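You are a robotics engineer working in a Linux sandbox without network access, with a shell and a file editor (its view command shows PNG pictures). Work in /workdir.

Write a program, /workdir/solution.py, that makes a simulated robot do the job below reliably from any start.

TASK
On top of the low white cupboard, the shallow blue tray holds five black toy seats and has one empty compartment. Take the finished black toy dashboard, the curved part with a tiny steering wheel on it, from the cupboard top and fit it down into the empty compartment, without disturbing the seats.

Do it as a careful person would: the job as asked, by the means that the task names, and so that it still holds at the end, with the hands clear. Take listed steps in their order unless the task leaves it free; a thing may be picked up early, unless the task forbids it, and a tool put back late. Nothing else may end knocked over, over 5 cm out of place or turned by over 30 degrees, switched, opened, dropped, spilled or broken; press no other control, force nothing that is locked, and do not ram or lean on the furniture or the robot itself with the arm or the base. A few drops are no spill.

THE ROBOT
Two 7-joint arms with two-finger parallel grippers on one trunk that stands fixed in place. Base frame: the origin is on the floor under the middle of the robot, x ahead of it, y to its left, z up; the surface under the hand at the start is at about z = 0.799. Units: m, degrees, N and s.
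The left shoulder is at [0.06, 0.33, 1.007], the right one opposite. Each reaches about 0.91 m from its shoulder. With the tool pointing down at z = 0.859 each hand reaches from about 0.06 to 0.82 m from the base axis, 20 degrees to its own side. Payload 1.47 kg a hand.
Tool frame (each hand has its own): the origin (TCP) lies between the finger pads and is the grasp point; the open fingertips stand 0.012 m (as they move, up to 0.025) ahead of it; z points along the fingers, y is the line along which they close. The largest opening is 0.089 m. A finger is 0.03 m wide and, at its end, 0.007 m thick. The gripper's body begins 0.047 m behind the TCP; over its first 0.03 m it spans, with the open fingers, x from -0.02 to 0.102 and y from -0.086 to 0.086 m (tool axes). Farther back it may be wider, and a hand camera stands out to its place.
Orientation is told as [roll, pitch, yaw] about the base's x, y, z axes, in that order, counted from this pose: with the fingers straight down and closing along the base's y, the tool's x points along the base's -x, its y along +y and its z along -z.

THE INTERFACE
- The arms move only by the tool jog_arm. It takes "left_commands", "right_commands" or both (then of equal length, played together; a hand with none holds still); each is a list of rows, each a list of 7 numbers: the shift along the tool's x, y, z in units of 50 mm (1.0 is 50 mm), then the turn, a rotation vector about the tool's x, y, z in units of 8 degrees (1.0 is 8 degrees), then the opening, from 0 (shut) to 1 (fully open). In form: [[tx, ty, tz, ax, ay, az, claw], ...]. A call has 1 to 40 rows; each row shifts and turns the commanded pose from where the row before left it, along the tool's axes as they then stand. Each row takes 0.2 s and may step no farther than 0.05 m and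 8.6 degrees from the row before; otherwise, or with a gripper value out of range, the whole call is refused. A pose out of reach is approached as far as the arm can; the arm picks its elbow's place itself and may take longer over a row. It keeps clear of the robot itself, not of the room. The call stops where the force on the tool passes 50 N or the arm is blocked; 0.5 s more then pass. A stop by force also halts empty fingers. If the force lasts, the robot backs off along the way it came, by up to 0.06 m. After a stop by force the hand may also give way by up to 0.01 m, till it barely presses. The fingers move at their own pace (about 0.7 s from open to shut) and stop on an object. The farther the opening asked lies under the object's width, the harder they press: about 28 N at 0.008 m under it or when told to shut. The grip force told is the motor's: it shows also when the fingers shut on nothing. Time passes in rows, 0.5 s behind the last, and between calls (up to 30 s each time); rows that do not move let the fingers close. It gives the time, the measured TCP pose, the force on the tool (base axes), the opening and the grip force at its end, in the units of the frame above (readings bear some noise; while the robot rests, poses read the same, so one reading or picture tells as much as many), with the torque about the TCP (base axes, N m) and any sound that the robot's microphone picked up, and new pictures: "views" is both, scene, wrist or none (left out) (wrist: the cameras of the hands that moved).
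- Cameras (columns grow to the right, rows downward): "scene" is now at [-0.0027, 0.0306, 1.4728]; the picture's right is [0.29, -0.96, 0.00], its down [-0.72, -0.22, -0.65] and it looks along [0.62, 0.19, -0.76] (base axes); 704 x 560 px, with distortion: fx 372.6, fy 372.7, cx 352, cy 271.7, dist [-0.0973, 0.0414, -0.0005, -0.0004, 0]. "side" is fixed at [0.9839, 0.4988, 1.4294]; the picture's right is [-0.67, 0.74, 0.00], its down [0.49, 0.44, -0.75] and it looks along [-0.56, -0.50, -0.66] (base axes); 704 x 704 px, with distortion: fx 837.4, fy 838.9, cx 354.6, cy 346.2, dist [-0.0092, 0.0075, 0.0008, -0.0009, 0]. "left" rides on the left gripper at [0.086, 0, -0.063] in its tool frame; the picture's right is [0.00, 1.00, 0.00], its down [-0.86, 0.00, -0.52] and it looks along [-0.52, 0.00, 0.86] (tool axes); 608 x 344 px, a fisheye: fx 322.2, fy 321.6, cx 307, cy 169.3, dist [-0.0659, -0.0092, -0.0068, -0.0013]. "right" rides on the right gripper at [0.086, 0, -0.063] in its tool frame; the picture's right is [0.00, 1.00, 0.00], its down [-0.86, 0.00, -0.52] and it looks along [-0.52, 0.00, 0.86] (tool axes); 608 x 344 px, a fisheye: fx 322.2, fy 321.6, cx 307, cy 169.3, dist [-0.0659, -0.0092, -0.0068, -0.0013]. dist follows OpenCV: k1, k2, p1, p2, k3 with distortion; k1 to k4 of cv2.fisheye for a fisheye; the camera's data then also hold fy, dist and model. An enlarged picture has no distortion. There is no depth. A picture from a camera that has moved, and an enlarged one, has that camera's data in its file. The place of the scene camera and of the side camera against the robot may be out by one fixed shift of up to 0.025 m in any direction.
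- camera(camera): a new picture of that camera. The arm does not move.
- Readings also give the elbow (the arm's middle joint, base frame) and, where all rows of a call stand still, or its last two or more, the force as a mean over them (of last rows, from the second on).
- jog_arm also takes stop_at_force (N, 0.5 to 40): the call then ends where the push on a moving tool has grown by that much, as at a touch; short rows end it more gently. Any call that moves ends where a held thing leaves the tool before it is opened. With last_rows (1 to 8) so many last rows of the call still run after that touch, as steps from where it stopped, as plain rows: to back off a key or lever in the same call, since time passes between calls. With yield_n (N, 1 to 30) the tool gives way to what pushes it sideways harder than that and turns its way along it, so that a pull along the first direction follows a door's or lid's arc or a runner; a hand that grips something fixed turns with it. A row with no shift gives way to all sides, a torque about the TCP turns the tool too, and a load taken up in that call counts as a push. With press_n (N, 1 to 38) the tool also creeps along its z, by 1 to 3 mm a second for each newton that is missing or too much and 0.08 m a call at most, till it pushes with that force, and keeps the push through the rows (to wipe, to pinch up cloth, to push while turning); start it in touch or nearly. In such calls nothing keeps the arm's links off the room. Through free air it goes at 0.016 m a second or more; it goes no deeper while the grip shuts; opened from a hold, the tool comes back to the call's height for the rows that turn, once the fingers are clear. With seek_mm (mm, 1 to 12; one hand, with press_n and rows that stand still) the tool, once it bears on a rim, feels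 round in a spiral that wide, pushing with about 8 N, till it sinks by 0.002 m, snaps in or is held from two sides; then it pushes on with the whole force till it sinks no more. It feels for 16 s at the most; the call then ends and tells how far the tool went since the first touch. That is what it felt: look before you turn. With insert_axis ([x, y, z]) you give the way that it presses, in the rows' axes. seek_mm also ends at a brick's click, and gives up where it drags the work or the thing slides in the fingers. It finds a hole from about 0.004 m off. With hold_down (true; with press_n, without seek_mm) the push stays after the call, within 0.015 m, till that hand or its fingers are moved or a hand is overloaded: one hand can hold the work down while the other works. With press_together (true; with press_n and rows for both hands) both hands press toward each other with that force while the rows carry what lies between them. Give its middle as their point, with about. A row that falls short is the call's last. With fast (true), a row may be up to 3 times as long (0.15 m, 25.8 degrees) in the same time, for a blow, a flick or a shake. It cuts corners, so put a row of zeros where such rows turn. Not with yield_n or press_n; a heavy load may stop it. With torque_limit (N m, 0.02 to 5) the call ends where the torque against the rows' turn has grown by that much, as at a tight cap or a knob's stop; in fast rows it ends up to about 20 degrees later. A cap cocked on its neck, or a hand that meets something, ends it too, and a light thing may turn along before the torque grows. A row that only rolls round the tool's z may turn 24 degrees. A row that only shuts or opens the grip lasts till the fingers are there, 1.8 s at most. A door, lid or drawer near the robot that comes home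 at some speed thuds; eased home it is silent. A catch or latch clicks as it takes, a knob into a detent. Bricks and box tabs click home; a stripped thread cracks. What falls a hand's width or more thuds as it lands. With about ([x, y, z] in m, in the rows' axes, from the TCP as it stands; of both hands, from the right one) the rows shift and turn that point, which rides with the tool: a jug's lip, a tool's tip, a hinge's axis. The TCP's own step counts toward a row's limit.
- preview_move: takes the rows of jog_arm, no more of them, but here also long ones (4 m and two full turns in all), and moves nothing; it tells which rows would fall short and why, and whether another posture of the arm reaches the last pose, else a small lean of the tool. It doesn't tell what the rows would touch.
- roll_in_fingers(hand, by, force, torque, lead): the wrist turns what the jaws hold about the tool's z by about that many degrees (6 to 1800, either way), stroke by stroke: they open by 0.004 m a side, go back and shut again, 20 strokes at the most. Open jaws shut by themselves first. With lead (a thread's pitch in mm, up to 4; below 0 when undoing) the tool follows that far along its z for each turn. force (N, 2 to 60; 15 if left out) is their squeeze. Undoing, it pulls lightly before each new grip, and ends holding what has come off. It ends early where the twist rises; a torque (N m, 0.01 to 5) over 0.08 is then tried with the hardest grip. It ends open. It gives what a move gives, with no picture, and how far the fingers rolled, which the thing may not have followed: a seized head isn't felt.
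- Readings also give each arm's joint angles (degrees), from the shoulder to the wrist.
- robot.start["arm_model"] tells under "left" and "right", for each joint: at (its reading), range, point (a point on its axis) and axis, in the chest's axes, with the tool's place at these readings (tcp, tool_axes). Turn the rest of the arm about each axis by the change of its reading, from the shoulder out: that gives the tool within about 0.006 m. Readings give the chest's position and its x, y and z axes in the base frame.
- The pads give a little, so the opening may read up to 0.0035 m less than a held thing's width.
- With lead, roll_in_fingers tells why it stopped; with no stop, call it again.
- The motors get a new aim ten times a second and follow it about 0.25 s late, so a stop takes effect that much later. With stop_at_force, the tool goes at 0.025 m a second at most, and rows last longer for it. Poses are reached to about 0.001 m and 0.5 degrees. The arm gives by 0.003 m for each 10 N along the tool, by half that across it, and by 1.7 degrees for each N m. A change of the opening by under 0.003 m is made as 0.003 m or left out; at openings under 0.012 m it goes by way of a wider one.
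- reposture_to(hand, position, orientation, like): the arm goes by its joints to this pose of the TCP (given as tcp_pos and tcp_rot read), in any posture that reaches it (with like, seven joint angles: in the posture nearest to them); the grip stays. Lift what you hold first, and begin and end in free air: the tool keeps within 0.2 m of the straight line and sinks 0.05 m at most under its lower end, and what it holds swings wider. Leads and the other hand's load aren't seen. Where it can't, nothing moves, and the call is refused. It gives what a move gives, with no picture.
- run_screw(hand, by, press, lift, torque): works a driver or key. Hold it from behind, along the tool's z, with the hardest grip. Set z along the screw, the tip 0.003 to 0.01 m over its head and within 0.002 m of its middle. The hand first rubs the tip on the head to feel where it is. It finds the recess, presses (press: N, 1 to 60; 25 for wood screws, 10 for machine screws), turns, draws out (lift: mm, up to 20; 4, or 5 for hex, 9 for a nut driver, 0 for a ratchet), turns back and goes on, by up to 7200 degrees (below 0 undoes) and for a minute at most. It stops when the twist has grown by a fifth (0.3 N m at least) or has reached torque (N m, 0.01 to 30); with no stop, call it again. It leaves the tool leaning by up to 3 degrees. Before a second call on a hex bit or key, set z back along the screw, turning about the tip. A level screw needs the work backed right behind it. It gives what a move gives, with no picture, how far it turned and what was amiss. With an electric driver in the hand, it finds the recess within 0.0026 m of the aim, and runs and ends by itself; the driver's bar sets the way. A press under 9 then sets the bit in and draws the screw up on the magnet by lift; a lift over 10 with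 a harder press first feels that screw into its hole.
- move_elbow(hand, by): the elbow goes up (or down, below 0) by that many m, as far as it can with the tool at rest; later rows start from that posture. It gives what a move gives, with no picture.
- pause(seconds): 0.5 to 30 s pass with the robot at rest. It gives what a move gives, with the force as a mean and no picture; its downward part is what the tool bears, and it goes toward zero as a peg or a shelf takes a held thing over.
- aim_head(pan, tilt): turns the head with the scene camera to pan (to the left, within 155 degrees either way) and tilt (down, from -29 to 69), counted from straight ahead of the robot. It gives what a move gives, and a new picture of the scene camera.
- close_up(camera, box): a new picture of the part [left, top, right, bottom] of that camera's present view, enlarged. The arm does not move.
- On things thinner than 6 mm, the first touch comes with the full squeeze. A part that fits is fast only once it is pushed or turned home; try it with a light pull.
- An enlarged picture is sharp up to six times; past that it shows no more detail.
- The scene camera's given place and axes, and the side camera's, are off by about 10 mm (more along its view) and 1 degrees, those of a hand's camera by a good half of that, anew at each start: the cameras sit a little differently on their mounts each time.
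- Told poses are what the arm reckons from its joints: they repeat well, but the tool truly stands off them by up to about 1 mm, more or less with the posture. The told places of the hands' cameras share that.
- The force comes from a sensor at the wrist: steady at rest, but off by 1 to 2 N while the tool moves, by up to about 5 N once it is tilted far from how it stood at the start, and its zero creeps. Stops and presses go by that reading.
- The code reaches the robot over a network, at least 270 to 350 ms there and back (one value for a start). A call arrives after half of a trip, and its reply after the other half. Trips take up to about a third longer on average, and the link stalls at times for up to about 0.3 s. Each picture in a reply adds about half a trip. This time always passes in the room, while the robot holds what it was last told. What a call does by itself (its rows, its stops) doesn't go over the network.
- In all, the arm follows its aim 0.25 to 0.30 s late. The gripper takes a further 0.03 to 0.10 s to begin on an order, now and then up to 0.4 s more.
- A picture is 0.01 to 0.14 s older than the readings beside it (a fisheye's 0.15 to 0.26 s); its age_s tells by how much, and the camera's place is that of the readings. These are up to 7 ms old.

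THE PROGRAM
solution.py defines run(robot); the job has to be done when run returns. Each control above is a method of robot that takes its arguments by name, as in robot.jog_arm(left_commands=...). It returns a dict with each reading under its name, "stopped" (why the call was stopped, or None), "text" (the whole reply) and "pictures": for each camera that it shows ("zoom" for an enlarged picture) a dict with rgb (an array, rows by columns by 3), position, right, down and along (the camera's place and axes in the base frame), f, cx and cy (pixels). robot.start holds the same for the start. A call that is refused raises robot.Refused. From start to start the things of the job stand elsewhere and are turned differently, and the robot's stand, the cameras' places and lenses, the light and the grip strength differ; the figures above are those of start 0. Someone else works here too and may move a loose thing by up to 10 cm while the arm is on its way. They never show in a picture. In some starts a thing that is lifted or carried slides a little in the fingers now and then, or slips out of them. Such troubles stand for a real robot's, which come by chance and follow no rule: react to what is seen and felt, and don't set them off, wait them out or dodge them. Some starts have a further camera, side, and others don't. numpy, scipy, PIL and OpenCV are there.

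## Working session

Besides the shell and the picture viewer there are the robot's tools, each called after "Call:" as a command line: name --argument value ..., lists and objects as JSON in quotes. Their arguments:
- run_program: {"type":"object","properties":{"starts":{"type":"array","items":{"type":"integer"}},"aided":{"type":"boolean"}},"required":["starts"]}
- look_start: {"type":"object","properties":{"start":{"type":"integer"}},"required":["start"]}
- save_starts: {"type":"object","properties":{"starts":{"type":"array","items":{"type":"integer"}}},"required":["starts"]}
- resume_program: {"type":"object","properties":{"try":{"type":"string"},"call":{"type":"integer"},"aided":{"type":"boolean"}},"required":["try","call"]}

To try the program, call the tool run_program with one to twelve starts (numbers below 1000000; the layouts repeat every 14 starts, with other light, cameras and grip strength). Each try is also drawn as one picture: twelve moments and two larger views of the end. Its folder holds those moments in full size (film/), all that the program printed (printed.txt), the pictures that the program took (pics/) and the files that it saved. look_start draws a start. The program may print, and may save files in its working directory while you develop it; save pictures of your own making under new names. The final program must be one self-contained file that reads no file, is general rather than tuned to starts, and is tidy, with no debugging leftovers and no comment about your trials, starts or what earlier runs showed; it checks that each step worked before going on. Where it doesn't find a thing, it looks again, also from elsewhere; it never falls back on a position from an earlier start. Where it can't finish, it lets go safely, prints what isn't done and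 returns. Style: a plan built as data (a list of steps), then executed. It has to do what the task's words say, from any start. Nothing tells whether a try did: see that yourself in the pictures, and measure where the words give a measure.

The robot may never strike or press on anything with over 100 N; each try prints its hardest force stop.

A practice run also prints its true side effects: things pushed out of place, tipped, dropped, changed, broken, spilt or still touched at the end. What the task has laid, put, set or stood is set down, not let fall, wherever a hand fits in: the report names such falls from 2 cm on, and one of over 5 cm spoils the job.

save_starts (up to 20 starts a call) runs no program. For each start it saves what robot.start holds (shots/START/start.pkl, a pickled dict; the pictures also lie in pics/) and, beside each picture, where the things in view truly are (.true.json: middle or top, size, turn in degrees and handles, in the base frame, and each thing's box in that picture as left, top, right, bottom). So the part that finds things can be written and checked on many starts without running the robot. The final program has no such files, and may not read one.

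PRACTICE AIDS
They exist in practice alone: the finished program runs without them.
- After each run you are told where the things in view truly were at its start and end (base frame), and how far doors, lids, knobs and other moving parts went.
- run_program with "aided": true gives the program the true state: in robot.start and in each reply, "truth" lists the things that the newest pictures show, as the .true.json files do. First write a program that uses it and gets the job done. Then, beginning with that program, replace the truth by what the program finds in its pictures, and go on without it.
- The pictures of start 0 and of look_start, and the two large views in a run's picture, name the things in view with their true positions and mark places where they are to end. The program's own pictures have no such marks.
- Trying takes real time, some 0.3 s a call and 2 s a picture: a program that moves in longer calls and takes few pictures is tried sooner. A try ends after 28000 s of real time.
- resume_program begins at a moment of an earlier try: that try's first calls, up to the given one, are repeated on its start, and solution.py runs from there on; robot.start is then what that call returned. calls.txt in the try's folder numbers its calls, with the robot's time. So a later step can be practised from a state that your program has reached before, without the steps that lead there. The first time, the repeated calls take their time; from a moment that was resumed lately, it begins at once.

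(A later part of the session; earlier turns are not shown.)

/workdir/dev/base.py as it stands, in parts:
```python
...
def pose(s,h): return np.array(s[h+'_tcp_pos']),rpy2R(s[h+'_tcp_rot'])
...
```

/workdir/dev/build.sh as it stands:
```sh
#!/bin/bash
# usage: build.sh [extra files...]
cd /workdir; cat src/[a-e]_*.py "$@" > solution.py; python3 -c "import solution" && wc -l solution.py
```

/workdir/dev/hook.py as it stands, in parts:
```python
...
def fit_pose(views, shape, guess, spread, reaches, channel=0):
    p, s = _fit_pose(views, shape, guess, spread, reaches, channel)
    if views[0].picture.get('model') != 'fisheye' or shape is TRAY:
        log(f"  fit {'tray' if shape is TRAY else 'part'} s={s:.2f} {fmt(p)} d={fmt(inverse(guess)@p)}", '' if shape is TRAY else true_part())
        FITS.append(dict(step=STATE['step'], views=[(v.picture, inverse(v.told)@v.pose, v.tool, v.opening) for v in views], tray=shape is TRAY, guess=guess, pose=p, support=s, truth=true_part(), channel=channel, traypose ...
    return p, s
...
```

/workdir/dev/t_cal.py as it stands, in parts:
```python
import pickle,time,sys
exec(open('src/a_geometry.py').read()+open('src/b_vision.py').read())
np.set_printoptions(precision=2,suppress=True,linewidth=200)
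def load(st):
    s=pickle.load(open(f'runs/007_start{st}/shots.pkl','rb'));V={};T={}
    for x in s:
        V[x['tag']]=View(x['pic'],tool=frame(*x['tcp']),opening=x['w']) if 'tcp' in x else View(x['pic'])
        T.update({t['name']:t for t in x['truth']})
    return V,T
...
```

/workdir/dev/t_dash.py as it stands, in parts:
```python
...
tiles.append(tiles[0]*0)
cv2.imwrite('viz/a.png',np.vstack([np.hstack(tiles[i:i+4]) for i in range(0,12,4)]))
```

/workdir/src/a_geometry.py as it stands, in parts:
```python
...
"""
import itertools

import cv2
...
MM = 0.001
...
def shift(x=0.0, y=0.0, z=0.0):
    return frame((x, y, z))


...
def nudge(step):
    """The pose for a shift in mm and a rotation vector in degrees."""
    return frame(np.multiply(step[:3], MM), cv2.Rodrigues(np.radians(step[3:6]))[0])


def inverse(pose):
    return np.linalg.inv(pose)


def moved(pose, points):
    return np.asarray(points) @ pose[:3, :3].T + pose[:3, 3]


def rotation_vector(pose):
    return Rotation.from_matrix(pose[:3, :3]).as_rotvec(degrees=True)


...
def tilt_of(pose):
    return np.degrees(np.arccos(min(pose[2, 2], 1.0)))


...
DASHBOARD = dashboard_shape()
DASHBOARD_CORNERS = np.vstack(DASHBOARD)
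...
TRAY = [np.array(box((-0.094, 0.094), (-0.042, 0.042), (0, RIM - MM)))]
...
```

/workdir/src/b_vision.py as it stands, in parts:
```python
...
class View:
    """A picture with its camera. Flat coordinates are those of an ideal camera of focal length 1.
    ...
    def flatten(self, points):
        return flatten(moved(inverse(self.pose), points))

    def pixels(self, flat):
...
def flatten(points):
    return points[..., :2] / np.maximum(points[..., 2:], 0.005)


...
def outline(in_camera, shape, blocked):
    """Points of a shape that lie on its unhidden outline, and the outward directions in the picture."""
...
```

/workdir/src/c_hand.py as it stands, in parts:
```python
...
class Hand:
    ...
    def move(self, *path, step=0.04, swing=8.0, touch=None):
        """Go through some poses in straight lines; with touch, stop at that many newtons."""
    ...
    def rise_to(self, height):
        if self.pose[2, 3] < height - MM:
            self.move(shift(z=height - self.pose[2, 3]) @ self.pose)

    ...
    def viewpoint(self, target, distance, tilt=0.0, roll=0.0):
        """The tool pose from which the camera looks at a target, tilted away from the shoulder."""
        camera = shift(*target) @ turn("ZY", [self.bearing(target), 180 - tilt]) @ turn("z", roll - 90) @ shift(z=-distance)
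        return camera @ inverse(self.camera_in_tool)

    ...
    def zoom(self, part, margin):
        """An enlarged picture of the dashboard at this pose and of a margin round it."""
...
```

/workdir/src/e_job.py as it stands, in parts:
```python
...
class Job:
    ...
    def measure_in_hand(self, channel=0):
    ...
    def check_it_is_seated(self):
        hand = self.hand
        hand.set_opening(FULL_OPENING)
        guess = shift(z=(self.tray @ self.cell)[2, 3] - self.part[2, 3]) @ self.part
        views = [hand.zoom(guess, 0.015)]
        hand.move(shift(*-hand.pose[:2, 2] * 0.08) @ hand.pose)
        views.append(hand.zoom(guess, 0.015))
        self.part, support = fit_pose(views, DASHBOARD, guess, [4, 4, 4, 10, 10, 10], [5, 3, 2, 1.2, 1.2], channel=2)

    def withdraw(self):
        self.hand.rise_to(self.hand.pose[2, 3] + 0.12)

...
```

```bash
cd /workdir; cat runs/009_start4/log.txt
```

```text
clear_the_view
  rep t=1.8 n=0 [ 524.9  355.4 1032.3] q=[  94  -36  -76  107  -35   84 -156] w=88.8 g=0.1 F=[0.1, 0.0, 0.1] 
  rep t=5.9 n=0 [ 449.7  330.1 1100. ] q=[  1 -33   0 132   0  61   0] w=88.8 g=0.1 F=[0.1, -0.2, -0.3] 
spot_the_tray
survey
  jog t=10.4 n=9 [659.7 154.8 973.5] q=[ 13  11   2 129  -7 -11   5] w=88.8 g=0.1 F=[0.0, -0.2, -1.1] 
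  jog t=13.9 n=10 [579.4 211.5 990.7] q=[-84  72  96 132 -62  30 -55] w=88.8 g=0.0 F=[0.4, -0.5, -1.2] 
  jog t=19.2 n=19 [565.3 132.1 989. ] q=[ -1  34  59 109  89 -74 -19] w=88.8 g=0.0 F=[0.0, -0.2, -0.3] 
  jog t=23.4 n=13 [ 429.9  120.3 1061.5] q=[ -50   44  120  117  118  -70 -125] w=88.8 g=0.0 F=[0.0, -0.1, -0.9] 
  jog t=25.9 n=5 [ 493.   265.6 1062.5] q=[ -65   47  118  114  114  -74 -124] w=88.8 g=0.0 F=[-0.1, -0.2, -0.6] 
locate_the_dashboard
  jog t=30.9 n=4 [546.3 197.9 980.5] q=[ -47   48   99  112  106  -63 -121] w=88.8 g=0.1 F=[-0.2, -0.2, -0.6] 
  fit part s=0.93 [585.9 186.9 799.2] [-0.   0.  51.9] d=[-0.2  0.7  0. ] [-0.   0.  -2.1] ([0.584, 0.19, 0.804], 52.0, 66)
  fit part s=0.23 [585.6 187.2 799.2] [  -0.    -0.  -125.2] d=[ 0.2 -1.1  0. ] [-0.  -0.   0.8] ([0.584, 0.19, 0.804], 52.0, 66)
reach_for_it
  grip head=-90 pitch=42 pickhead=-38 clear=39.3 reach=315 | placehead=0 clear=109.7 reach=175 cpu=0.1
  jog t=36.4 n=3 [546.3 197.9 980.5] q=[ -47   48   99  112  106  -63 -121] w=72.0 g=0.1 F=[-0.2, -0.6, -0.8] 
  rep t=40.4 n=0 [582.9 192.8 997.7] q=[-86  37  99 134 -45  19   2] w=72.0 g=0.1 F=[-0.2, -0.3, -1.2] 
  preview every row is in reach
take_it
  jog t=42.4 n=4 [583.9 191.1 887.7] q=[-61  28  65 137 -50  -4   6] w=72.0 g=0.1 F=[0.2, -0.7, -1.0] 
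  fit part s=0.94 [586.5 188.2 799.2] [-0.   0.  51.9] d=[1.4 0.3 0. ] [-0.  0. -0.] ([0.584, 0.19, 0.804], 52.0, 66)
  jog t=45.6 n=3 [582.3 192.9 846.4] q=[-44  27  45 138 -48 -13   5] w=72.0 g=0.1 F=[0.1, -0.4, -1.0] 
  fit part s=0.94 [586.6 188.7 799.2] [-0.   0.  51.9] d=[0.5 0.2 0. ] [ 0.  0. -0.] ([0.584, 0.19, 0.804], 52.0, 66)
  jog t=48.0 n=2 [583.  192.3 826.8] q=[-36  28  37 137 -45 -16   2] w=72.0 g=0.0 F=[0.1, -0.5, -1.1] 
  fit part s=0.90 [586.9 188.8 799.2] [-0.  0. 52.] d=[ 0.2 -0.1  0. ] [0. 0. 0.] ([0.584, 0.19, 0.804], 52.0, 66)
  jog t=50.5 n=3 [582.9 192.3 826.9] q=[-36  28  37 137 -45 -16   2] w=55.2 g=18.5 F=[0.1, -0.3, -1.2] 
  jog t=52.2 n=4 [582.7 192.7 853.6] q=[-48  27  49 137 -50 -11   5] w=55.2 g=18.8 F=[0.0, -0.8, -1.1] 
  fit part s=0.86 [586.5 188.6 826.2] [ 0.2 -0.1 52.1] d=[-0.3  0.   0.5] [ 0.2 -0.1  0.1] ([0.584, 0.19, 0.831], 52.0, 66)
carry_it
  jog t=55.4 n=9 [633.7  63.1 852.1] q=[ 77  40 -47 119  36  -1   9] w=55.2 g=18.7 F=[-0.2, -0.5, -0.7] 
  fit tray s=0.96 [711.6 127.4 799.6] [-0.   0.  90.4] d=[ 0.5 -0.3  0.5] [-0.   0.   0.1] 
  fit part s=0.87 [640.   62.2 824.9] [-0.3  0.  90.4] d=[-0.  -0.1  0.2] [-0.1 -0.   0. ] ([0.635, 0.063, 0.83], 90.0, 65)
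fit_it_in
  jog t=59.9 n=4 [689.1  64.7 847.7] q=[ 66  45 -42 107  34   3   8] w=55.2 g=18.7 F=[-0.3, -0.4, -0.5] 
  fit tray s=0.95 [711.1 127.4 800.1] [-0.   0.  90.1] d=[-0.1  0.5  0.5] [ 0.   0.  -0.2] 
  fit part s=0.38 [694.9  63.7 820.9] [ 5.  -0.3 91.3] d=[0.1 0.2 0.1] [ 4.8 -0.3  0.8] ([0.691, 0.064, 0.825], 90.0, 66)
  SETBACK the dashboard has shifted in the fingers
  jog t=62.5 n=2 [688.8  64.1 842.1] q=[ 66  46 -41 107  34   3   8] w=55.2 g=18.8 F=[-0.3, -0.6, -0.6] stopped in row 1 (left hand): the force on the tool changed by as much as was asked; the commanded pose now lies on the row's line, as far along as the tool got
Traceback (most recent call last):
  File "solution.py", line 848, in run
    step(job)
    ~~~~^^^^^
  File "solution.py", line 899, in g
    try: f(job)
         ~^^^^^
  File "solution.py", line 794, in fit_it_in
    self.measure_in_hand(channel=2)
    ~~~~~~~~~~~~~~~~~~~~^^^^^^^^^^^
  File "solution.py", line 767, in measure_in_hand
    raise Setback("the dashboard has shifted in the fingers")
<run_path>.Setback: the dashboard has shifted in the fingers

During handling of the above exception, another exception occurred:

Traceback (most recent call last):
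  File "solution.py", line 907, in run
    try: _run(Spy(robot))
         ~~~~^^^^^^^^^^^^
  File "solution.py", line 852, in run
    job.let_go_safely()
    ~~~~~~~~~~~~~~~~~^^
  File "solution.py", line 819, in let_go_safely
    hand.move(shift(z=self.room.top + MM - lowest) @ hand.pose, touch=5)
    ~~~~~~~~~^^^^^^^^^^^^^^^^^^^^^^^^^^^^^^^^^^^^^^^^^^^^^^^^^^^^^^^^^^^
  File "solution.py", line 514, in move
    self.take(self.robot.jog_arm(left_commands=rows[first:first + 40], **guard))
    ~~~~~~~~~^^^^^^^^^^^^^^^^^^^^^^^^^^^^^^^^^^^^^^^^^^^^^^^^^^^^^^^^^^^^^^^^^^^
  File "solution.py", line 534, in take
    raise Setback(f"the arm stopped: {reply['stopped']}")
<run_path>.Setback: the arm stopped: stopped in row 1 (left hand): the force on the tool changed by as much as was asked; the commanded pose now lies on the row's line, as far along as the tool got
```

```bash
cd /workdir; cat > dev/lib.py <<'E'
import pickle,time,sys,glob
exec(''.join(open(f).read() for f in sorted(glob.glob('/workdir/src/[a-e]_*.py'))))
np.set_printoptions(precision=2,suppress=True,linewidth=200)
def mk(v): return View(*v)
def draw(v,pose,shape=DASHBOARD,im=None,col=(0,0,255),gamma=.6):
    if im is None: im=((v.rgb[...,::-1]/255)**gamma*255).astype('uint8').copy()
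    if pose is None: return im
    ic=inverse(v.pose)@pose;pts,nr=outline(ic,shape,v.blocked)
    for q in v.pixels(flatten(moved(ic,pts))): cv2.circle(im,tuple(int(round(a)) for a in q),1,col,-1)
    return im
def sheet(tiles,n,sz=450,name='viz/a.png'):
    out=[]
    for t in tiles:
        lab=None
        if isinstance(t,tuple): t,lab=t
        k=sz/max(t.shape[:2]);t=cv2.resize(t,None,fx=k,fy=k,interpolation=cv2.INTER_AREA);o=np.zeros((sz,sz,3),'uint8');o[:t.shape[0],:t.shape[1]]=t[:sz,:sz]
        if lab: cv2.putText(o,lab,(4,16),0,.55,(0,255,255),1)
        out.append(o)
    while len(out)%n: out.append(out[0]*0)
    cv2.imwrite(name,np.vstack([np.hstack(out[i:i+n]) for i in range(0,len(out),n)]))
def fits(run): return pickle.load(open(f'/workdir/runs/{run}/fits.pkl','rb'))['fits']
E
cat > dev/show.py <<'E'
exec(open('dev/lib.py').read())
F=fits(sys.argv[1])[int(sys.argv[2]):int(sys.argv[3]) or None]
sheet([(draw(mk(v),f['pose'],TRAY if f['tray'] else DASHBOARD),f"{f['step']} {f['support']:.2f}") for f in F for v in f['views']],int(sys.argv[4]),int(sys.argv[5]))
E
python3 dev/show.py 009_start4 -4 0 2 608
```

```text
(no output)
```

View /workdir/viz/a.png

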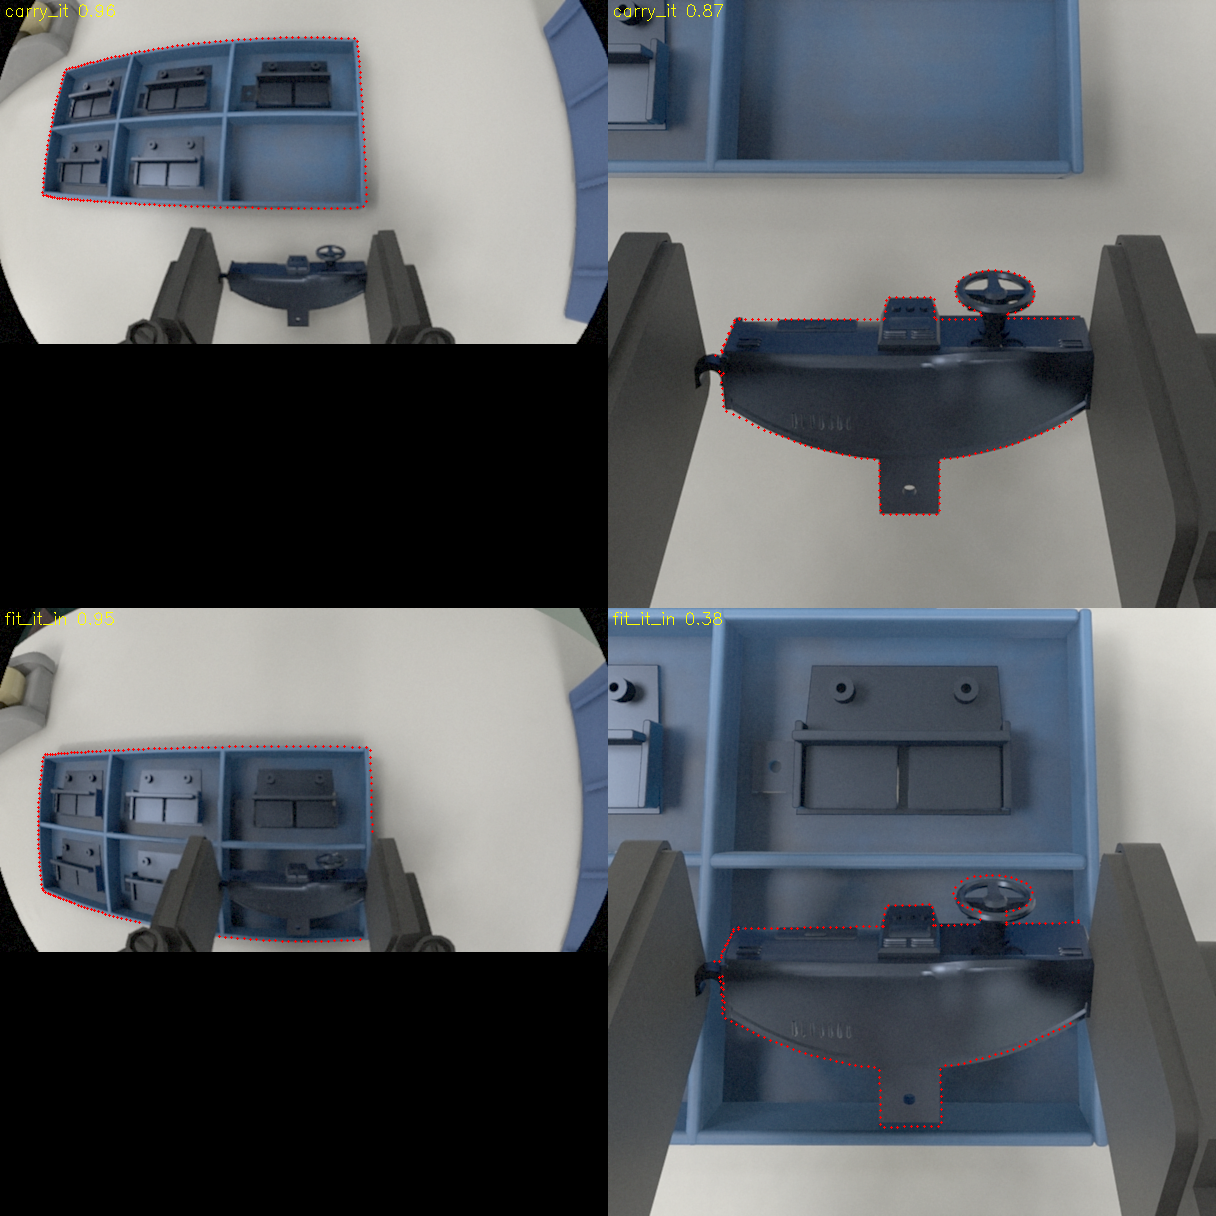

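```bash
cd /workdir; python3 - <<'E'
s=open('src/e_job.py').read()
s=s.replace('''        self.measure_in_hand(channel=2)
''','''        fit_pose([hand.zoom(hand.pose @ self.held, 0.008)], DASHBOARD, hand.pose @ self.held, [4, 4, 1, 6, 3, 8], [2, 1.2, 1.2], 2)
''')
s=s.replace('''        hand.move(shift(*-hand.pose[:2, 2] * 0.08) @ hand.pose)
        views.append(hand.zoom(guess, 0.015))
''','''        hand.move(shift(*-hand.pose[:2, 2] * 0.08) @ hand.pose)
        views.append(hand.zoom(guess, 0.015))
        hand.rise_to(self.room.top + self.CLEAR_HEIGHT)
        hand.move(hand.viewpoint(guess[:3, 3], 0.33, 40))
        views.append(hand.zoom(guess, 0.015))
''')
s=s.replace('''            hand.move(shift(z=self.room.top + MM - lowest) @ hand.pose, touch=5)
''','''            with contextlib.suppress(Setback):
                hand.move(shift(z=self.room.top + MM - lowest) @ hand.pose, touch=5)
''')
open('src/e_job.py','w').write(s)
s=open('src/a_geometry.py').read()
s=s.replace("import itertools\n","import contextlib\nimport itertools\n")
open('src/a_geometry.py','w').write(s)
E
dev/build.sh dev/hook.py; rm -f log.txt
```

```text
916 solution.py
```

Call:
run_program --starts '[14,15,16,17,19,21,24,27]' --aided true

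```text
start 14: the program ran to its end; ended at 80 s after 45 calls; force stops 0; side effects: none; picture: runs/010_start14/film.png
truly, at the start (base frame, m): finished toy dashboard middle [0.665, 0.235, 0.804], turned 151.0 degrees; front right cell of the blue packing tray top [0.74, -0.002, 0.802], turned -90.0 degrees; parts bin middle [0.69, -0.2, 0.862], turned -93.0 degrees; yellow weighing dish middle [0.651, 0.32, 0.81], turned -86.0 degrees; toy rear seat middle [0.741, 0.064, 0.809], turned -90.0 degrees; toy rear seat middle [0.782, 0.002, 0.809], turned -90.0 degrees; blue packing tray middle [0.761, 0.06, 0.808], turned -90.0 degrees; toy rear seat middle [0.782, 0.064, 0.809], turned -90.0 degrees; toy rear seat middle [0.741, 0.126, 0.809], turned -90.0 degrees
truly, at the end (base frame, m): finished toy dashboard middle [0.74, -0.001, 0.806], turned 90.0 degrees; front right cell of the blue packing tray top [0.74, -0.002, 0.802], turned -90.0 degrees; toy rear seat middle [0.741, 0.064, 0.809], turned -90.0 degrees; toy rear seat middle [0.741, 0.126, 0.809], turned -90.0 degrees; blue packing tray middle [0.761, 0.06, 0.808], turned -90.0 degrees; toy rear seat middle [0.782, 0.064, 0.809], turned -90.0 degrees; toy rear seat middle [0.782, 0.126, 0.809], turned -90.0 degrees; toy rear seat middle [0.782, 0.002, 0.809], turned -90.0 degrees; yellow weighing dish middle [0.651, 0.32, 0.81], turned -86.0 degrees; parts bin middle [0.69, -0.2, 0.862], turned -93.0 degrees; tape dispenser middle [0.79, 0.32, 0.836], turned -80.0 degrees
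truly, parts that move: left supply cupboard door turns from 0 (shut) to 108 (open) degrees: 0 at the start, 0 to 0 on the way, 0 at the end
The dashboard lies in the compartment.

start 15: the program ran to its end; ended at 81 s after 45 calls; force stops 0; side effects: none; picture: runs/010_start15/film.png
truly, at the start (base frame, m): finished toy dashboard middle [0.59, -0.034, 0.804], turned 4.0 degrees; front right cell of the blue packing tray top [0.739, -0.067, 0.802], turned -90.0 degrees; yellow weighing dish middle [0.65, 0.255, 0.81], turned -86.0 degrees
truly, at the end (base frame, m): finished toy dashboard middle [0.739, -0.064, 0.806], turned 69.0 degrees; front right cell of the blue packing tray top [0.739, -0.067, 0.802], turned -90.0 degrees; toy rear seat middle [0.74, -0.001, 0.809], turned -90.0 degrees; toy rear seat middle [0.74, 0.061, 0.809], turned -90.0 degrees; blue packing tray middle [0.76, -0.005, 0.808], turned -90.0 degrees; toy rear seat middle [0.781, -0.001, 0.809], turned -90.0 degrees; toy rear seat middle [0.781, 0.061, 0.809], turned -90.0 degrees; toy rear seat middle [0.781, -0.063, 0.809], turned -90.0 degrees; yellow weighing dish middle [0.65, 0.255, 0.81], turned -86.0 degrees; parts bin middle [0.74, -0.2, 0.862], turned -93.0 degrees
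truly, parts that move: right supply cupboard door turns from 0 (shut) to 108 (open) degrees: 0 at the start, 0 to 0 on the way, 0 at the end
The dashboard lies in the compartment.

start 16: the program ran to its end; ended at 80 s after 45 calls; force stops 0; side effects: none; picture: runs/010_start16/film.png
truly, at the start (base frame, m): finished toy dashboard middle [0.533, 0.043, 0.804], turned -55.0 degrees; front right cell of the blue packing tray top [0.689, -0.037, 0.802], turned -90.0 degrees; parts bin middle [0.69, -0.2, 0.862], turned -93.0 degrees; yellow weighing dish middle [0.6, 0.285, 0.81], turned -86.0 degrees; toy rear seat middle [0.731, -0.033, 0.809], turned -90.0 degrees; toy rear seat middle [0.69, 0.029, 0.809], turned -90.0 degrees; toy rear seat middle [0.69, 0.091, 0.809], turned -90.0 degrees; blue packing tray middle [0.71, 0.025, 0.808], turned -90.0 degrees; toy rear seat middle [0.731, 0.029, 0.809], turned -90.0 degrees
truly, at the end (base frame, m): finished toy dashboard middle [0.69, -0.04, 0.806], turned -105.0 degrees; front right cell of the blue packing tray top [0.689, -0.037, 0.802], turned -90.0 degrees; toy rear seat middle [0.69, 0.029, 0.809], turned -90.0 degrees; toy rear seat middle [0.69, 0.091, 0.809], turned -90.0 degrees; blue packing tray middle [0.71, 0.025, 0.808], turned -90.0 degrees; toy rear seat middle [0.731, 0.029, 0.809], turned -90.0 degrees; toy rear seat middle [0.731, 0.091, 0.809], turned -90.0 degrees; toy rear seat middle [0.731, -0.033, 0.809], turned -90.0 degrees; yellow weighing dish middle [0.6, 0.285, 0.81], turned -86.0 degrees; parts bin middle [0.69, -0.2, 0.862], turned -93.0 degrees
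truly, parts that move: right supply cupboard door turns from 0 (shut) to 108 (open) degrees: 0 at the start, 0 to 0 on the way, 0 at the end; left supply cupboard door turns from 0 (shut) to 108 (open) degrees: 0 at the start, 0 to 0 on the way, 0 at the end
The dashboard lies in the compartment.

start 17: the program ran to its end; ended at 77 s after 45 calls; force stops 0; side effects: none; picture: runs/010_start17/film.png
truly, at the start (base frame, m): finished toy dashboard middle [0.574, 0.23, 0.804], turned 111.0 degrees; front right cell of the blue packing tray top [0.739, -0.01, 0.802], turned -90.0 degrees; yellow weighing dish middle [0.65, 0.312, 0.81], turned -86.0 degrees; toy rear seat middle [0.74, 0.118, 0.809], turned -90.0 degrees
truly, at the end (base frame, m): finished toy dashboard middle [0.739, -0.01, 0.806], turned 90.0 degrees; front right cell of the blue packing tray top [0.739, -0.01, 0.802], turned -90.0 degrees; toy rear seat middle [0.74, 0.056, 0.809], turned -90.0 degrees; toy rear seat middle [0.74, 0.118, 0.809], turned -90.0 degrees; blue packing tray middle [0.76, 0.052, 0.808], turned -90.0 degrees; toy rear seat middle [0.781, 0.056, 0.809], turned -90.0 degrees; toy rear seat middle [0.781, 0.118, 0.809], turned -90.0 degrees; toy rear seat middle [0.781, -0.006, 0.809], turned -90.0 degrees; yellow weighing dish middle [0.65, 0.312, 0.81], turned -86.0 degrees; tape dispenser middle [0.84, 0.27, 0.836], turned -80.0 degrees; parts bin middle [0.74, -0.25, 0.862], turned -93.0 degrees
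truly, parts that move: left supply cupboard door turns from 0 (shut) to 108 (open) degrees: 0 at the start, 0 to 0 on the way, 0 at the end
The dashboard lies in the compartment.

start 19: the program ran to its end; ended at 78 s after 45 calls; force stops 0; side effects: none; picture: runs/010_start19/film.png
truly, at the start (base frame, m): finished toy dashboard middle [0.54, 0.052, 0.804], turned -167.0 degrees; front right cell of the blue packing tray top [0.689, -0.042, 0.802], turned -90.0 degrees; yellow weighing dish middle [0.6, 0.28, 0.81], turned -86.0 degrees; toy rear seat middle [0.69, 0.086, 0.809], turned -90.0 degrees; parts bin middle [0.69, -0.2, 0.862], turned -93.0 degrees; toy rear seat middle [0.69, 0.024, 0.809], turned -90.0 degrees; toy rear seat middle [0.731, 0.086, 0.809], turned -90.0 degrees; blue packing tray middle [0.71, 0.02, 0.808], turned -90.0 degrees
truly, at the end (base frame, m): finished toy dashboard middle [0.688, -0.044, 0.806], turned -105.0 degrees; front right cell of the blue packing tray top [0.689, -0.042, 0.802], turned -90.0 degrees; toy rear seat middle [0.69, 0.024, 0.809], turned -90.0 degrees; toy rear seat middle [0.69, 0.086, 0.809], turned -90.0 degrees; blue packing tray middle [0.71, 0.02, 0.808], turned -90.0 degrees; toy rear seat middle [0.731, 0.024, 0.809], turned -90.0 degrees; toy rear seat middle [0.731, 0.086, 0.809], turned -90.0 degrees; toy rear seat middle [0.731, -0.038, 0.809], turned -90.0 degrees; yellow weighing dish middle [0.6, 0.28, 0.81], turned -86.0 degrees; parts bin middle [0.69, -0.2, 0.862], turned -93.0 degrees
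truly, parts that move: left supply cupboard door turns from 0 (shut) to 108 (open) degrees: 0 at the start, 0 to 0 on the way, 0 at the end; right supply cupboard door turns from 0 (shut) to 108 (open) degrees: 0 at the start, 0 to 0 on the way, 0 at the end
The dashboard lies in the compartment.

start 21: the program ran to its end; ended at 82 s after 45 calls; force stops 0; side effects: none; picture: runs/010_start21/film.png
truly, at the start (base frame, m): finished toy dashboard middle [0.68, 0.228, 0.804], turned 50.0 degrees; front right cell of the blue packing tray top [0.731, -0.002, 0.802], turned -90.0 degrees; parts bin middle [0.69, -0.2, 0.862], turned -93.0 degrees; yellow weighing dish middle [0.642, 0.32, 0.81], turned -86.0 degrees; toy rear seat middle [0.732, 0.064, 0.809], turned -90.0 degrees; toy rear seat middle [0.773, 0.002, 0.809], turned -90.0 degrees; blue packing tray middle [0.752, 0.06, 0.808], turned -90.0 degrees; toy rear seat middle [0.732, 0.126, 0.809], turned -90.0 degrees; toy rear seat middle [0.773, 0.064, 0.809], turned -90.0 degrees
truly, at the end (base frame, m): finished toy dashboard middle [0.732, -0.001, 0.806], turned 90.0 degrees; front right cell of the blue packing tray top [0.731, -0.002, 0.802], turned -90.0 degrees; toy rear seat middle [0.732, 0.064, 0.809], turned -90.0 degrees; toy rear seat middle [0.732, 0.126, 0.809], turned -90.0 degrees; blue packing tray middle [0.752, 0.06, 0.808], turned -90.0 degrees; toy rear seat middle [0.773, 0.064, 0.809], turned -90.0 degrees; toy rear seat middle [0.773, 0.126, 0.809], turned -90.0 degrees; toy rear seat middle [0.773, 0.002, 0.809], turned -90.0 degrees; yellow weighing dish middle [0.642, 0.32, 0.81], turned -86.0 degrees; parts bin middle [0.69, -0.2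, 0.862], turned -93.0 degrees; tape dispenser middle [0.79, 0.32, 0.836], turned -80.0 degrees
truly, parts that move: left supply cupboard door turns from 0 (shut) to 108 (open) degrees: 0 at the start, 0 to 0 on the way, 0 at the end
The dashboard lies in the compartment.

start 24: the program ran to its end; ended at 82 s after 45 calls; force stops 0; side effects: none; picture: runs/010_start24/film.png
truly, at the start (base frame, m): finished toy dashboard middle [0.58, 0.162, 0.804], turned -64.0 degrees; front right cell of the blue packing tray top [0.829, -0.002, 0.802], turned -90.0 degrees; parts bin middle [0.74, -0.2, 0.862], turned -93.0 degrees; yellow weighing dish middle [0.74, 0.32, 0.81], turned -86.0 degrees
truly, at the end (base frame, m): finished toy dashboard middle [0.828, -0.003, 0.806], turned -104.0 degrees; front right cell of the blue packing tray top [0.829, -0.002, 0.802], turned -90.0 degrees; toy rear seat middle [0.83, 0.064, 0.809], turned -90.0 degrees; toy rear seat middle [0.83, 0.126, 0.809], turned -90.0 degrees; blue packing tray middle [0.85, 0.06, 0.808], turned -90.0 degrees; toy rear seat middle [0.871, 0.064, 0.809], turned -90.0 degrees; toy rear seat middle [0.871, 0.126, 0.809], turned -90.0 degrees; toy rear seat middle [0.871, 0.002, 0.809], turned -90.0 degrees; parts bin middle [0.74, -0.2, 0.862], turned -93.0 degrees; yellow weighing dish middle [0.74, 0.32, 0.81], turned -86.0 degrees; tape dispenser middle [0.84, 0.32, 0.836], turned -80.0 degrees
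truly, parts that move: left supply cupboard door turns from 0 (shut) to 108 (open) degrees: 0 at the start, 0 to 0 on the way, 0 at the end
The dashboard lies in the compartment.

start 27: the program ran to its end; ended at 81 s after 45 calls; force stops 0; side effects: none; picture: runs/010_start27/film.png
truly, at the start (base frame, m): finished toy dashboard middle [0.569, -0.008, 0.804], turned -40.0 degrees; front right cell of the blue packing tray top [0.739, -0.052, 0.802], turned -90.0 degrees; yellow weighing dish middle [0.65, 0.27, 0.81], turned -86.0 degrees; toy rear seat middle [0.74, 0.076, 0.809], turned -90.0 degrees; toy rear seat middle [0.74, 0.014, 0.809], turned -90.0 degrees; toy rear seat middle [0.781, 0.076, 0.809], turned -90.0 degrees; blue packing tray middle [0.76, 0.01, 0.808], turned -90.0 degrees; parts bin middle [0.74, -0.2, 0.862], turned -93.0 degrees; toy rear seat middle [0.781, 0.014, 0.809], turned -90.0 degrees
truly, at the end (base frame, m): finished toy dashboard middle [0.739, -0.056, 0.806], turned -107.0 degrees; front right cell of the blue packing tray top [0.739, -0.052, 0.802], turned -90.0 degrees; toy rear seat middle [0.74, 0.014, 0.809], turned -90.0 degrees; toy rear seat middle [0.74, 0.076, 0.809], turned -90.0 degrees; blue packing tray middle [0.76, 0.01, 0.808], turned -90.0 degrees; toy rear seat middle [0.781, 0.014, 0.809], turned -90.0 degrees; toy rear seat middle [0.781, 0.076, 0.809], turned -90.0 degrees; toy rear seat middle [0.781, -0.048, 0.809], turned -90.0 degrees; yellow weighing dish middle [0.65, 0.27, 0.81], turned -86.0 degrees; parts bin middle [0.74, -0.2, 0.862], turned -93.0 degrees
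truly, parts that move: right supply cupboard door turns from 0 (shut) to 108 (open) degrees: 0 at the start, 0 to 0 on the way, 0 at the end
The dashboard lies in the compartment.
```

```bash
cd /workdir; cat > dev/show2.py <<'E'
exec(open('dev/lib.py').read())
T=[]
for r in sys.argv[1:]:
    F=fits(r);a=[f for f in F if f['step']=='fit_it_in' and not f['tray']][-1];b=F[-1]
    T+=[(draw(mk(a['views'][0]),None),r)]+[draw(mk(v),None) for v in b['views']]
sheet(T,8,240)
E
python3 dev/show2.py 010_start{14,15,16,17,19,21,24,27}; grep -h -E "grip head|SETBACK|preview" runs/010_*/log.txt | grep -v "every row"; grep -h -A12 carry_it runs/010_start15/log.txt
```

```text
  grip head=-90 pitch=55 pickhead=60 clear=2.1 reach=152 | placehead=-1 clear=43.2 reach=123 cpu=0.0
  grip head=-103 pitch=55 pickhead=-99 clear=37.6 reach=139 | placehead=-33 clear=12.3 reach=106 cpu=0.1
  grip head=90 pitch=42 pickhead=35 clear=80.1 reach=216 | placehead=-14 clear=14.8 reach=142 cpu=0.2
  grip head=-90 pitch=42 pickhead=21 clear=34.9 reach=322 | placehead=-0 clear=81.8 reach=97 cpu=0.2
  grip head=90 pitch=49 pickhead=-77 clear=56.9 reach=275 | placehead=-16 clear=12.6 reach=153 cpu=0.2
  grip head=-90 pitch=35 pickhead=-40 clear=9.8 reach=205 | placehead=-0 clear=44.4 reach=90 cpu=0.1
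  grip head=90 pitch=49 pickhead=26 clear=148.2 reach=290 | placehead=-14 clear=55.7 reach=50 cpu=0.1
  grip head=83 pitch=55 pickhead=43 clear=45.0 reach=126 | placehead=-23 clear=12.3 reach=117 cpu=0.2
carry_it
  jog t=59.0 n=13 [683.2 -26.9 854.4] q=[ 19  42  13 108   4 -23 -12] w=55.6 g=25.2 F=[-0.3, 0.3, -0.4] 
  fit tray s=1.00 [759.2  -6.2 800.5] [-0.   0.  90.1] d=[-0.2  0.5 -0.1] [-0.  0.  0.] 
  fit part s=0.96 [687.8 -33.3 825.1] [-0.1  0.4 70.2] d=[-0.  -0.  -0.2] [-0.2  0.2 -0. ] ([0.686, -0.029, 0.83], 70.0, 67)
fit_it_in
  jog t=64.3 n=4 [737.2 -63.2 848.4] q=[ 24  52   8  89   5 -14 -12] w=55.6 g=25.1 F=[-0.3, 0.2, -0.2] 
  fit tray s=0.96 [759.2  -6.3 800.5] [-0.   0.  90.1] d=[-0.1  0.  -0. ] [-0.   0.  -0.1] 
  fit part s=0.35 [741.7 -69.9 819.9] [ 0.1  0.5 70.5] d=[-0.1  0.   0.1] [0.  0.6 0.3] ([0.74, -0.066, 0.824], 70.0, 67)
  jog t=67.1 n=3 [737.4 -62.1 843. ] q=[ 24  52   9  89   5 -14 -12] w=55.6 g=25.7 F=[-0.1, 0.2, -0.4] 
  jog t=68.8 n=3 [737.3 -62.1 842.9] q=[ 24  52   9  89   5 -14 -12] w=61.9 g=0.1 F=[-0.1, 0.1, -0.4] 
  jog t=70.9 n=6 [737.1 -62.2 902.6] q=[ 25  45   8  91   6  -9 -12] w=61.9 g=0.1 F=[-0.1, 0.3, -0.4] 
check_it_is_seated
  jog t=72.7 n=3 [737.  -62.4 902.7] q=[ 25  45   8  91   6  -9 -12] w=88.8 g=0.1 F=[-0.1, 0.4, -0.4] 
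```

View /workdir/viz/a.png

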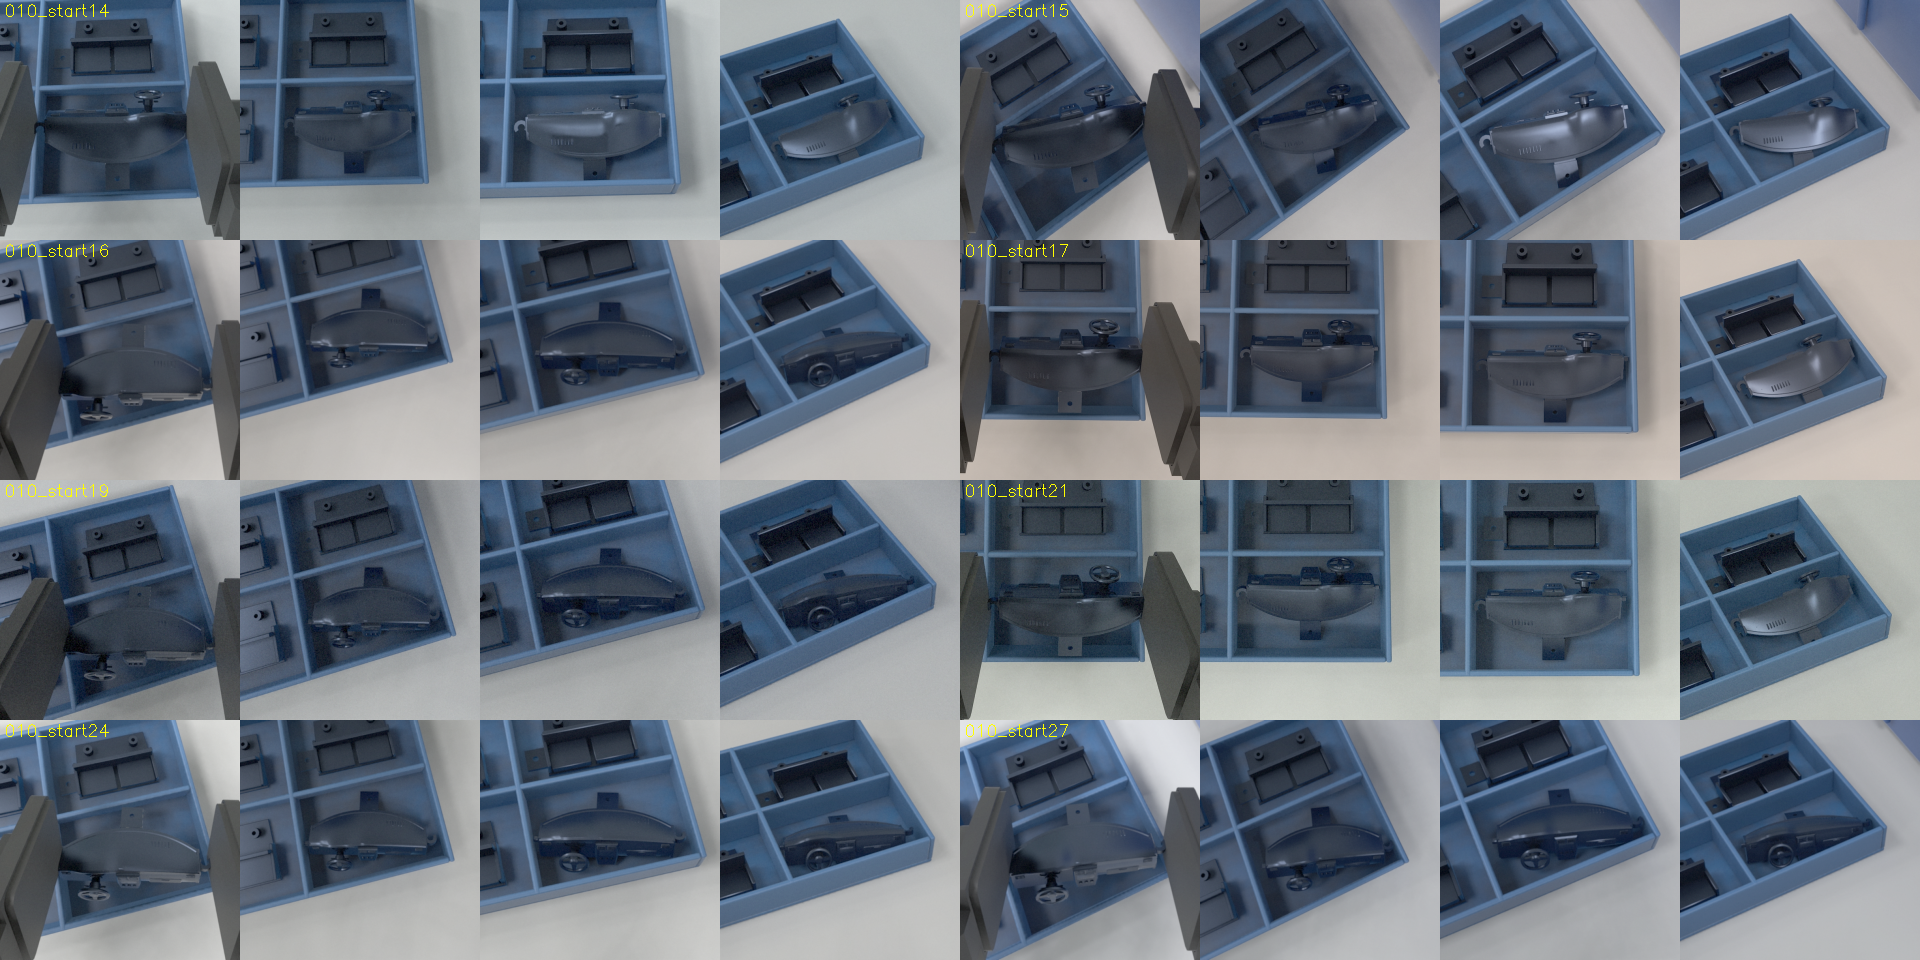

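```bash
cd /workdir; cat > dev/t_chan.py <<'E'
exec(open('dev/lib.py').read())
def chans(v,name):
    s=cv2.GaussianBlur(v.rgb,(0,0),1.3);R,G,B=s[...,0],s[...,1],s[...,2]
    c={'B':B/255,'B-R':np.maximum(B-R,0)/100,'B-.7R':np.maximum(B-.7*R,0)/100,'G-R':np.maximum(B+G-1.8*R,0)/200,'rel':np.maximum(B-R,0)/(B+25)}[name]
    v.light=np.dstack([c]*3).astype('f4');return v
rng=np.random.default_rng(0)
for name in ['B','B-.7R','B-R','G-R','rel']:
    print(name)
    o1=[];o2=[]
    for r in sorted(glob.glob('runs/010_*')):
        F=fits(r[5:]);a=[f for f in F if f['step']=='fit_it_in' and not f['tray']][-1];b=F[-1]
        v=[chans(mk(x),name) for x in a['views']];e=[]
        for k in range(4):
            g=a['guess']@nudge(rng.normal(size=6)*[1,1,.5,3,1,2])
            p,s=fit_pose(v,DASHBOARD,g,[4,4,1,6,3,8],[4,2.5,1.5,1.2,1.2]);d=inverse(a['guess'])@p;e.append([*abs(d[:2,3])*1e3,*abs(rotation_vector(d)),s])
        o1.append(np.r_[np.max(e,0)[:5],np.min(e,0)[5]])
        v=[chans(mk(x),name) for x in b['views']];e=[]
        for k in range(4):
            g=b['guess']@nudge(rng.normal(size=6)*[1,1,.5,3,1,2])
            p,s=fit_pose(v,DASHBOARD,g,[4,4,4,10,10,10],[4,2.5,1.5,1.2,1.2]);top=moved(p,DASHBOARD_CORNERS)[:,2].max()-b['traypose'][2,3];e.append([top*1e3,tilt_of(p),s])
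        o2.append(np.r_[np.max(e,0)[:2],np.min(e,0)[2]])
    print(np.hstack([o1,o2]).round(2))
E
python3 dev/t_chan.py
```

```text
B
[[ 0.21  0.8   5.3   0.7   1.1   0.29 22.59 10.13  0.12]
 [ 0.36  1.19  6.86  1.35  2.62  0.21 20.76  4.91  0.13]
 [ 0.16  2.3   8.72  1.02  0.87  0.4  17.9   4.7   0.23]
 [ 0.14  0.39  6.14  0.86  0.76  0.43 21.98 11.85  0.2 ]
 [ 0.86  2.51  8.48  1.94  1.58  0.29 18.51  3.7   0.32]
 [ 1.29  1.86  5.26  1.94  8.92  0.22 20.83  5.13  0.21]
 [ 2.21  3.32 10.61  0.89  8.82  0.26 19.79  3.95  0.21]
 [ 0.52  2.35  8.34  1.04  6.57  0.15 17.39  6.51  0.27]]
B-.7R
[[ 0.14  0.69  5.61  0.93  0.56  0.41 19.48  9.42  0.14]
 [ 0.1   0.41  3.32  1.27  0.16  0.31 19.06  4.09  0.25]
 [ 0.54  1.62  8.65  2.44  2.68  0.25 17.93  4.59  0.18]
 [ 0.09  0.24  3.6   0.75  0.07  0.46 20.92  9.02  0.12]
 [ 0.37  1.    3.96  2.02  3.22  0.23 18.69  3.93  0.27]
 [ 0.17  0.1   3.12  0.8   0.52  0.44 21.27 11.15  0.15]
 [ 1.77  3.46  3.71  1.31  5.43  0.1  21.94  6.46  0.2 ]
 [ 1.7   1.62  7.36  1.36  9.58  0.17 17.36  0.67  0.36]]
B-R
[[ 0.18  0.66  5.49  2.28  0.45  0.46 18.63  5.19  0.17]
 [ 0.1   0.13  1.07  1.35  0.12  0.47 18.63  4.08  0.31]
 [ 0.13  0.46  2.97  0.37  0.67  0.49 16.82  8.03  0.18]
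 [ 0.07  0.56  6.88  0.72  0.22  0.52 16.4   8.69  0.21]
 [ 0.21  0.57  5.8   2.33  3.48  0.35 21.53  6.59  0.19]
 [ 0.1   0.3   2.48  0.49  0.28  0.47 25.11  8.78  0.17]
 [ 0.24  1.07  7.23  1.37  4.56  0.31 22.46  4.25  0.2 ]
 [ 0.05  0.06  0.74  0.93  0.3   0.48 18.57  3.02  0.19]]
G-R
[[ 0.16  0.67  5.18  1.24  0.38  0.41 17.7   5.5   0.17]
 [ 0.17  0.05  0.49  0.96  0.25  0.41 19.69  6.1   0.27]
 [ 0.27  0.35  1.94  1.06  1.3   0.41 18.13  6.12  0.17]
 [ 0.03  0.07  1.49  0.67  0.11  0.57 18.56 10.85  0.12]
 [ 1.05  1.84  6.97  1.23  3.88  0.15 18.77  3.39  0.19]
 [ 0.19  0.41  4.68  1.19  0.58  0.43 20.97  7.41  0.18]
 [ 0.72  1.27  4.68  1.91  5.56  0.26 20.32  3.23  0.19]
 [ 0.5   1.73  5.58  0.84  5.4   0.24 18.64  1.89  0.22]]
rel
[[ 0.18  0.26  2.79  1.28  0.3   0.29 16.03 11.15  0.22]
 [ 0.27  0.13  1.13  1.5   0.21  0.51 18.69  5.02  0.22]
 [ 0.17  0.33  2.61  1.95  0.71  0.47 15.39  9.63  0.1 ]
 [ 0.07  0.15  0.65  0.94  0.31  0.53 15.75  7.33  0.42]
 [ 0.16  0.35  3.71  1.21  3.38  0.32 16.31  4.97  0.1 ]
 [ 0.03  0.23  0.29  0.98  0.4   0.48 19.59  5.05  0.28]
 [ 0.1   1.25  1.51  1.57  4.15  0.31 19.22 12.39  0.08]
 [ 0.09  0.2   3.78  1.18  0.39  0.47 20.31  9.08  0.05]]
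```

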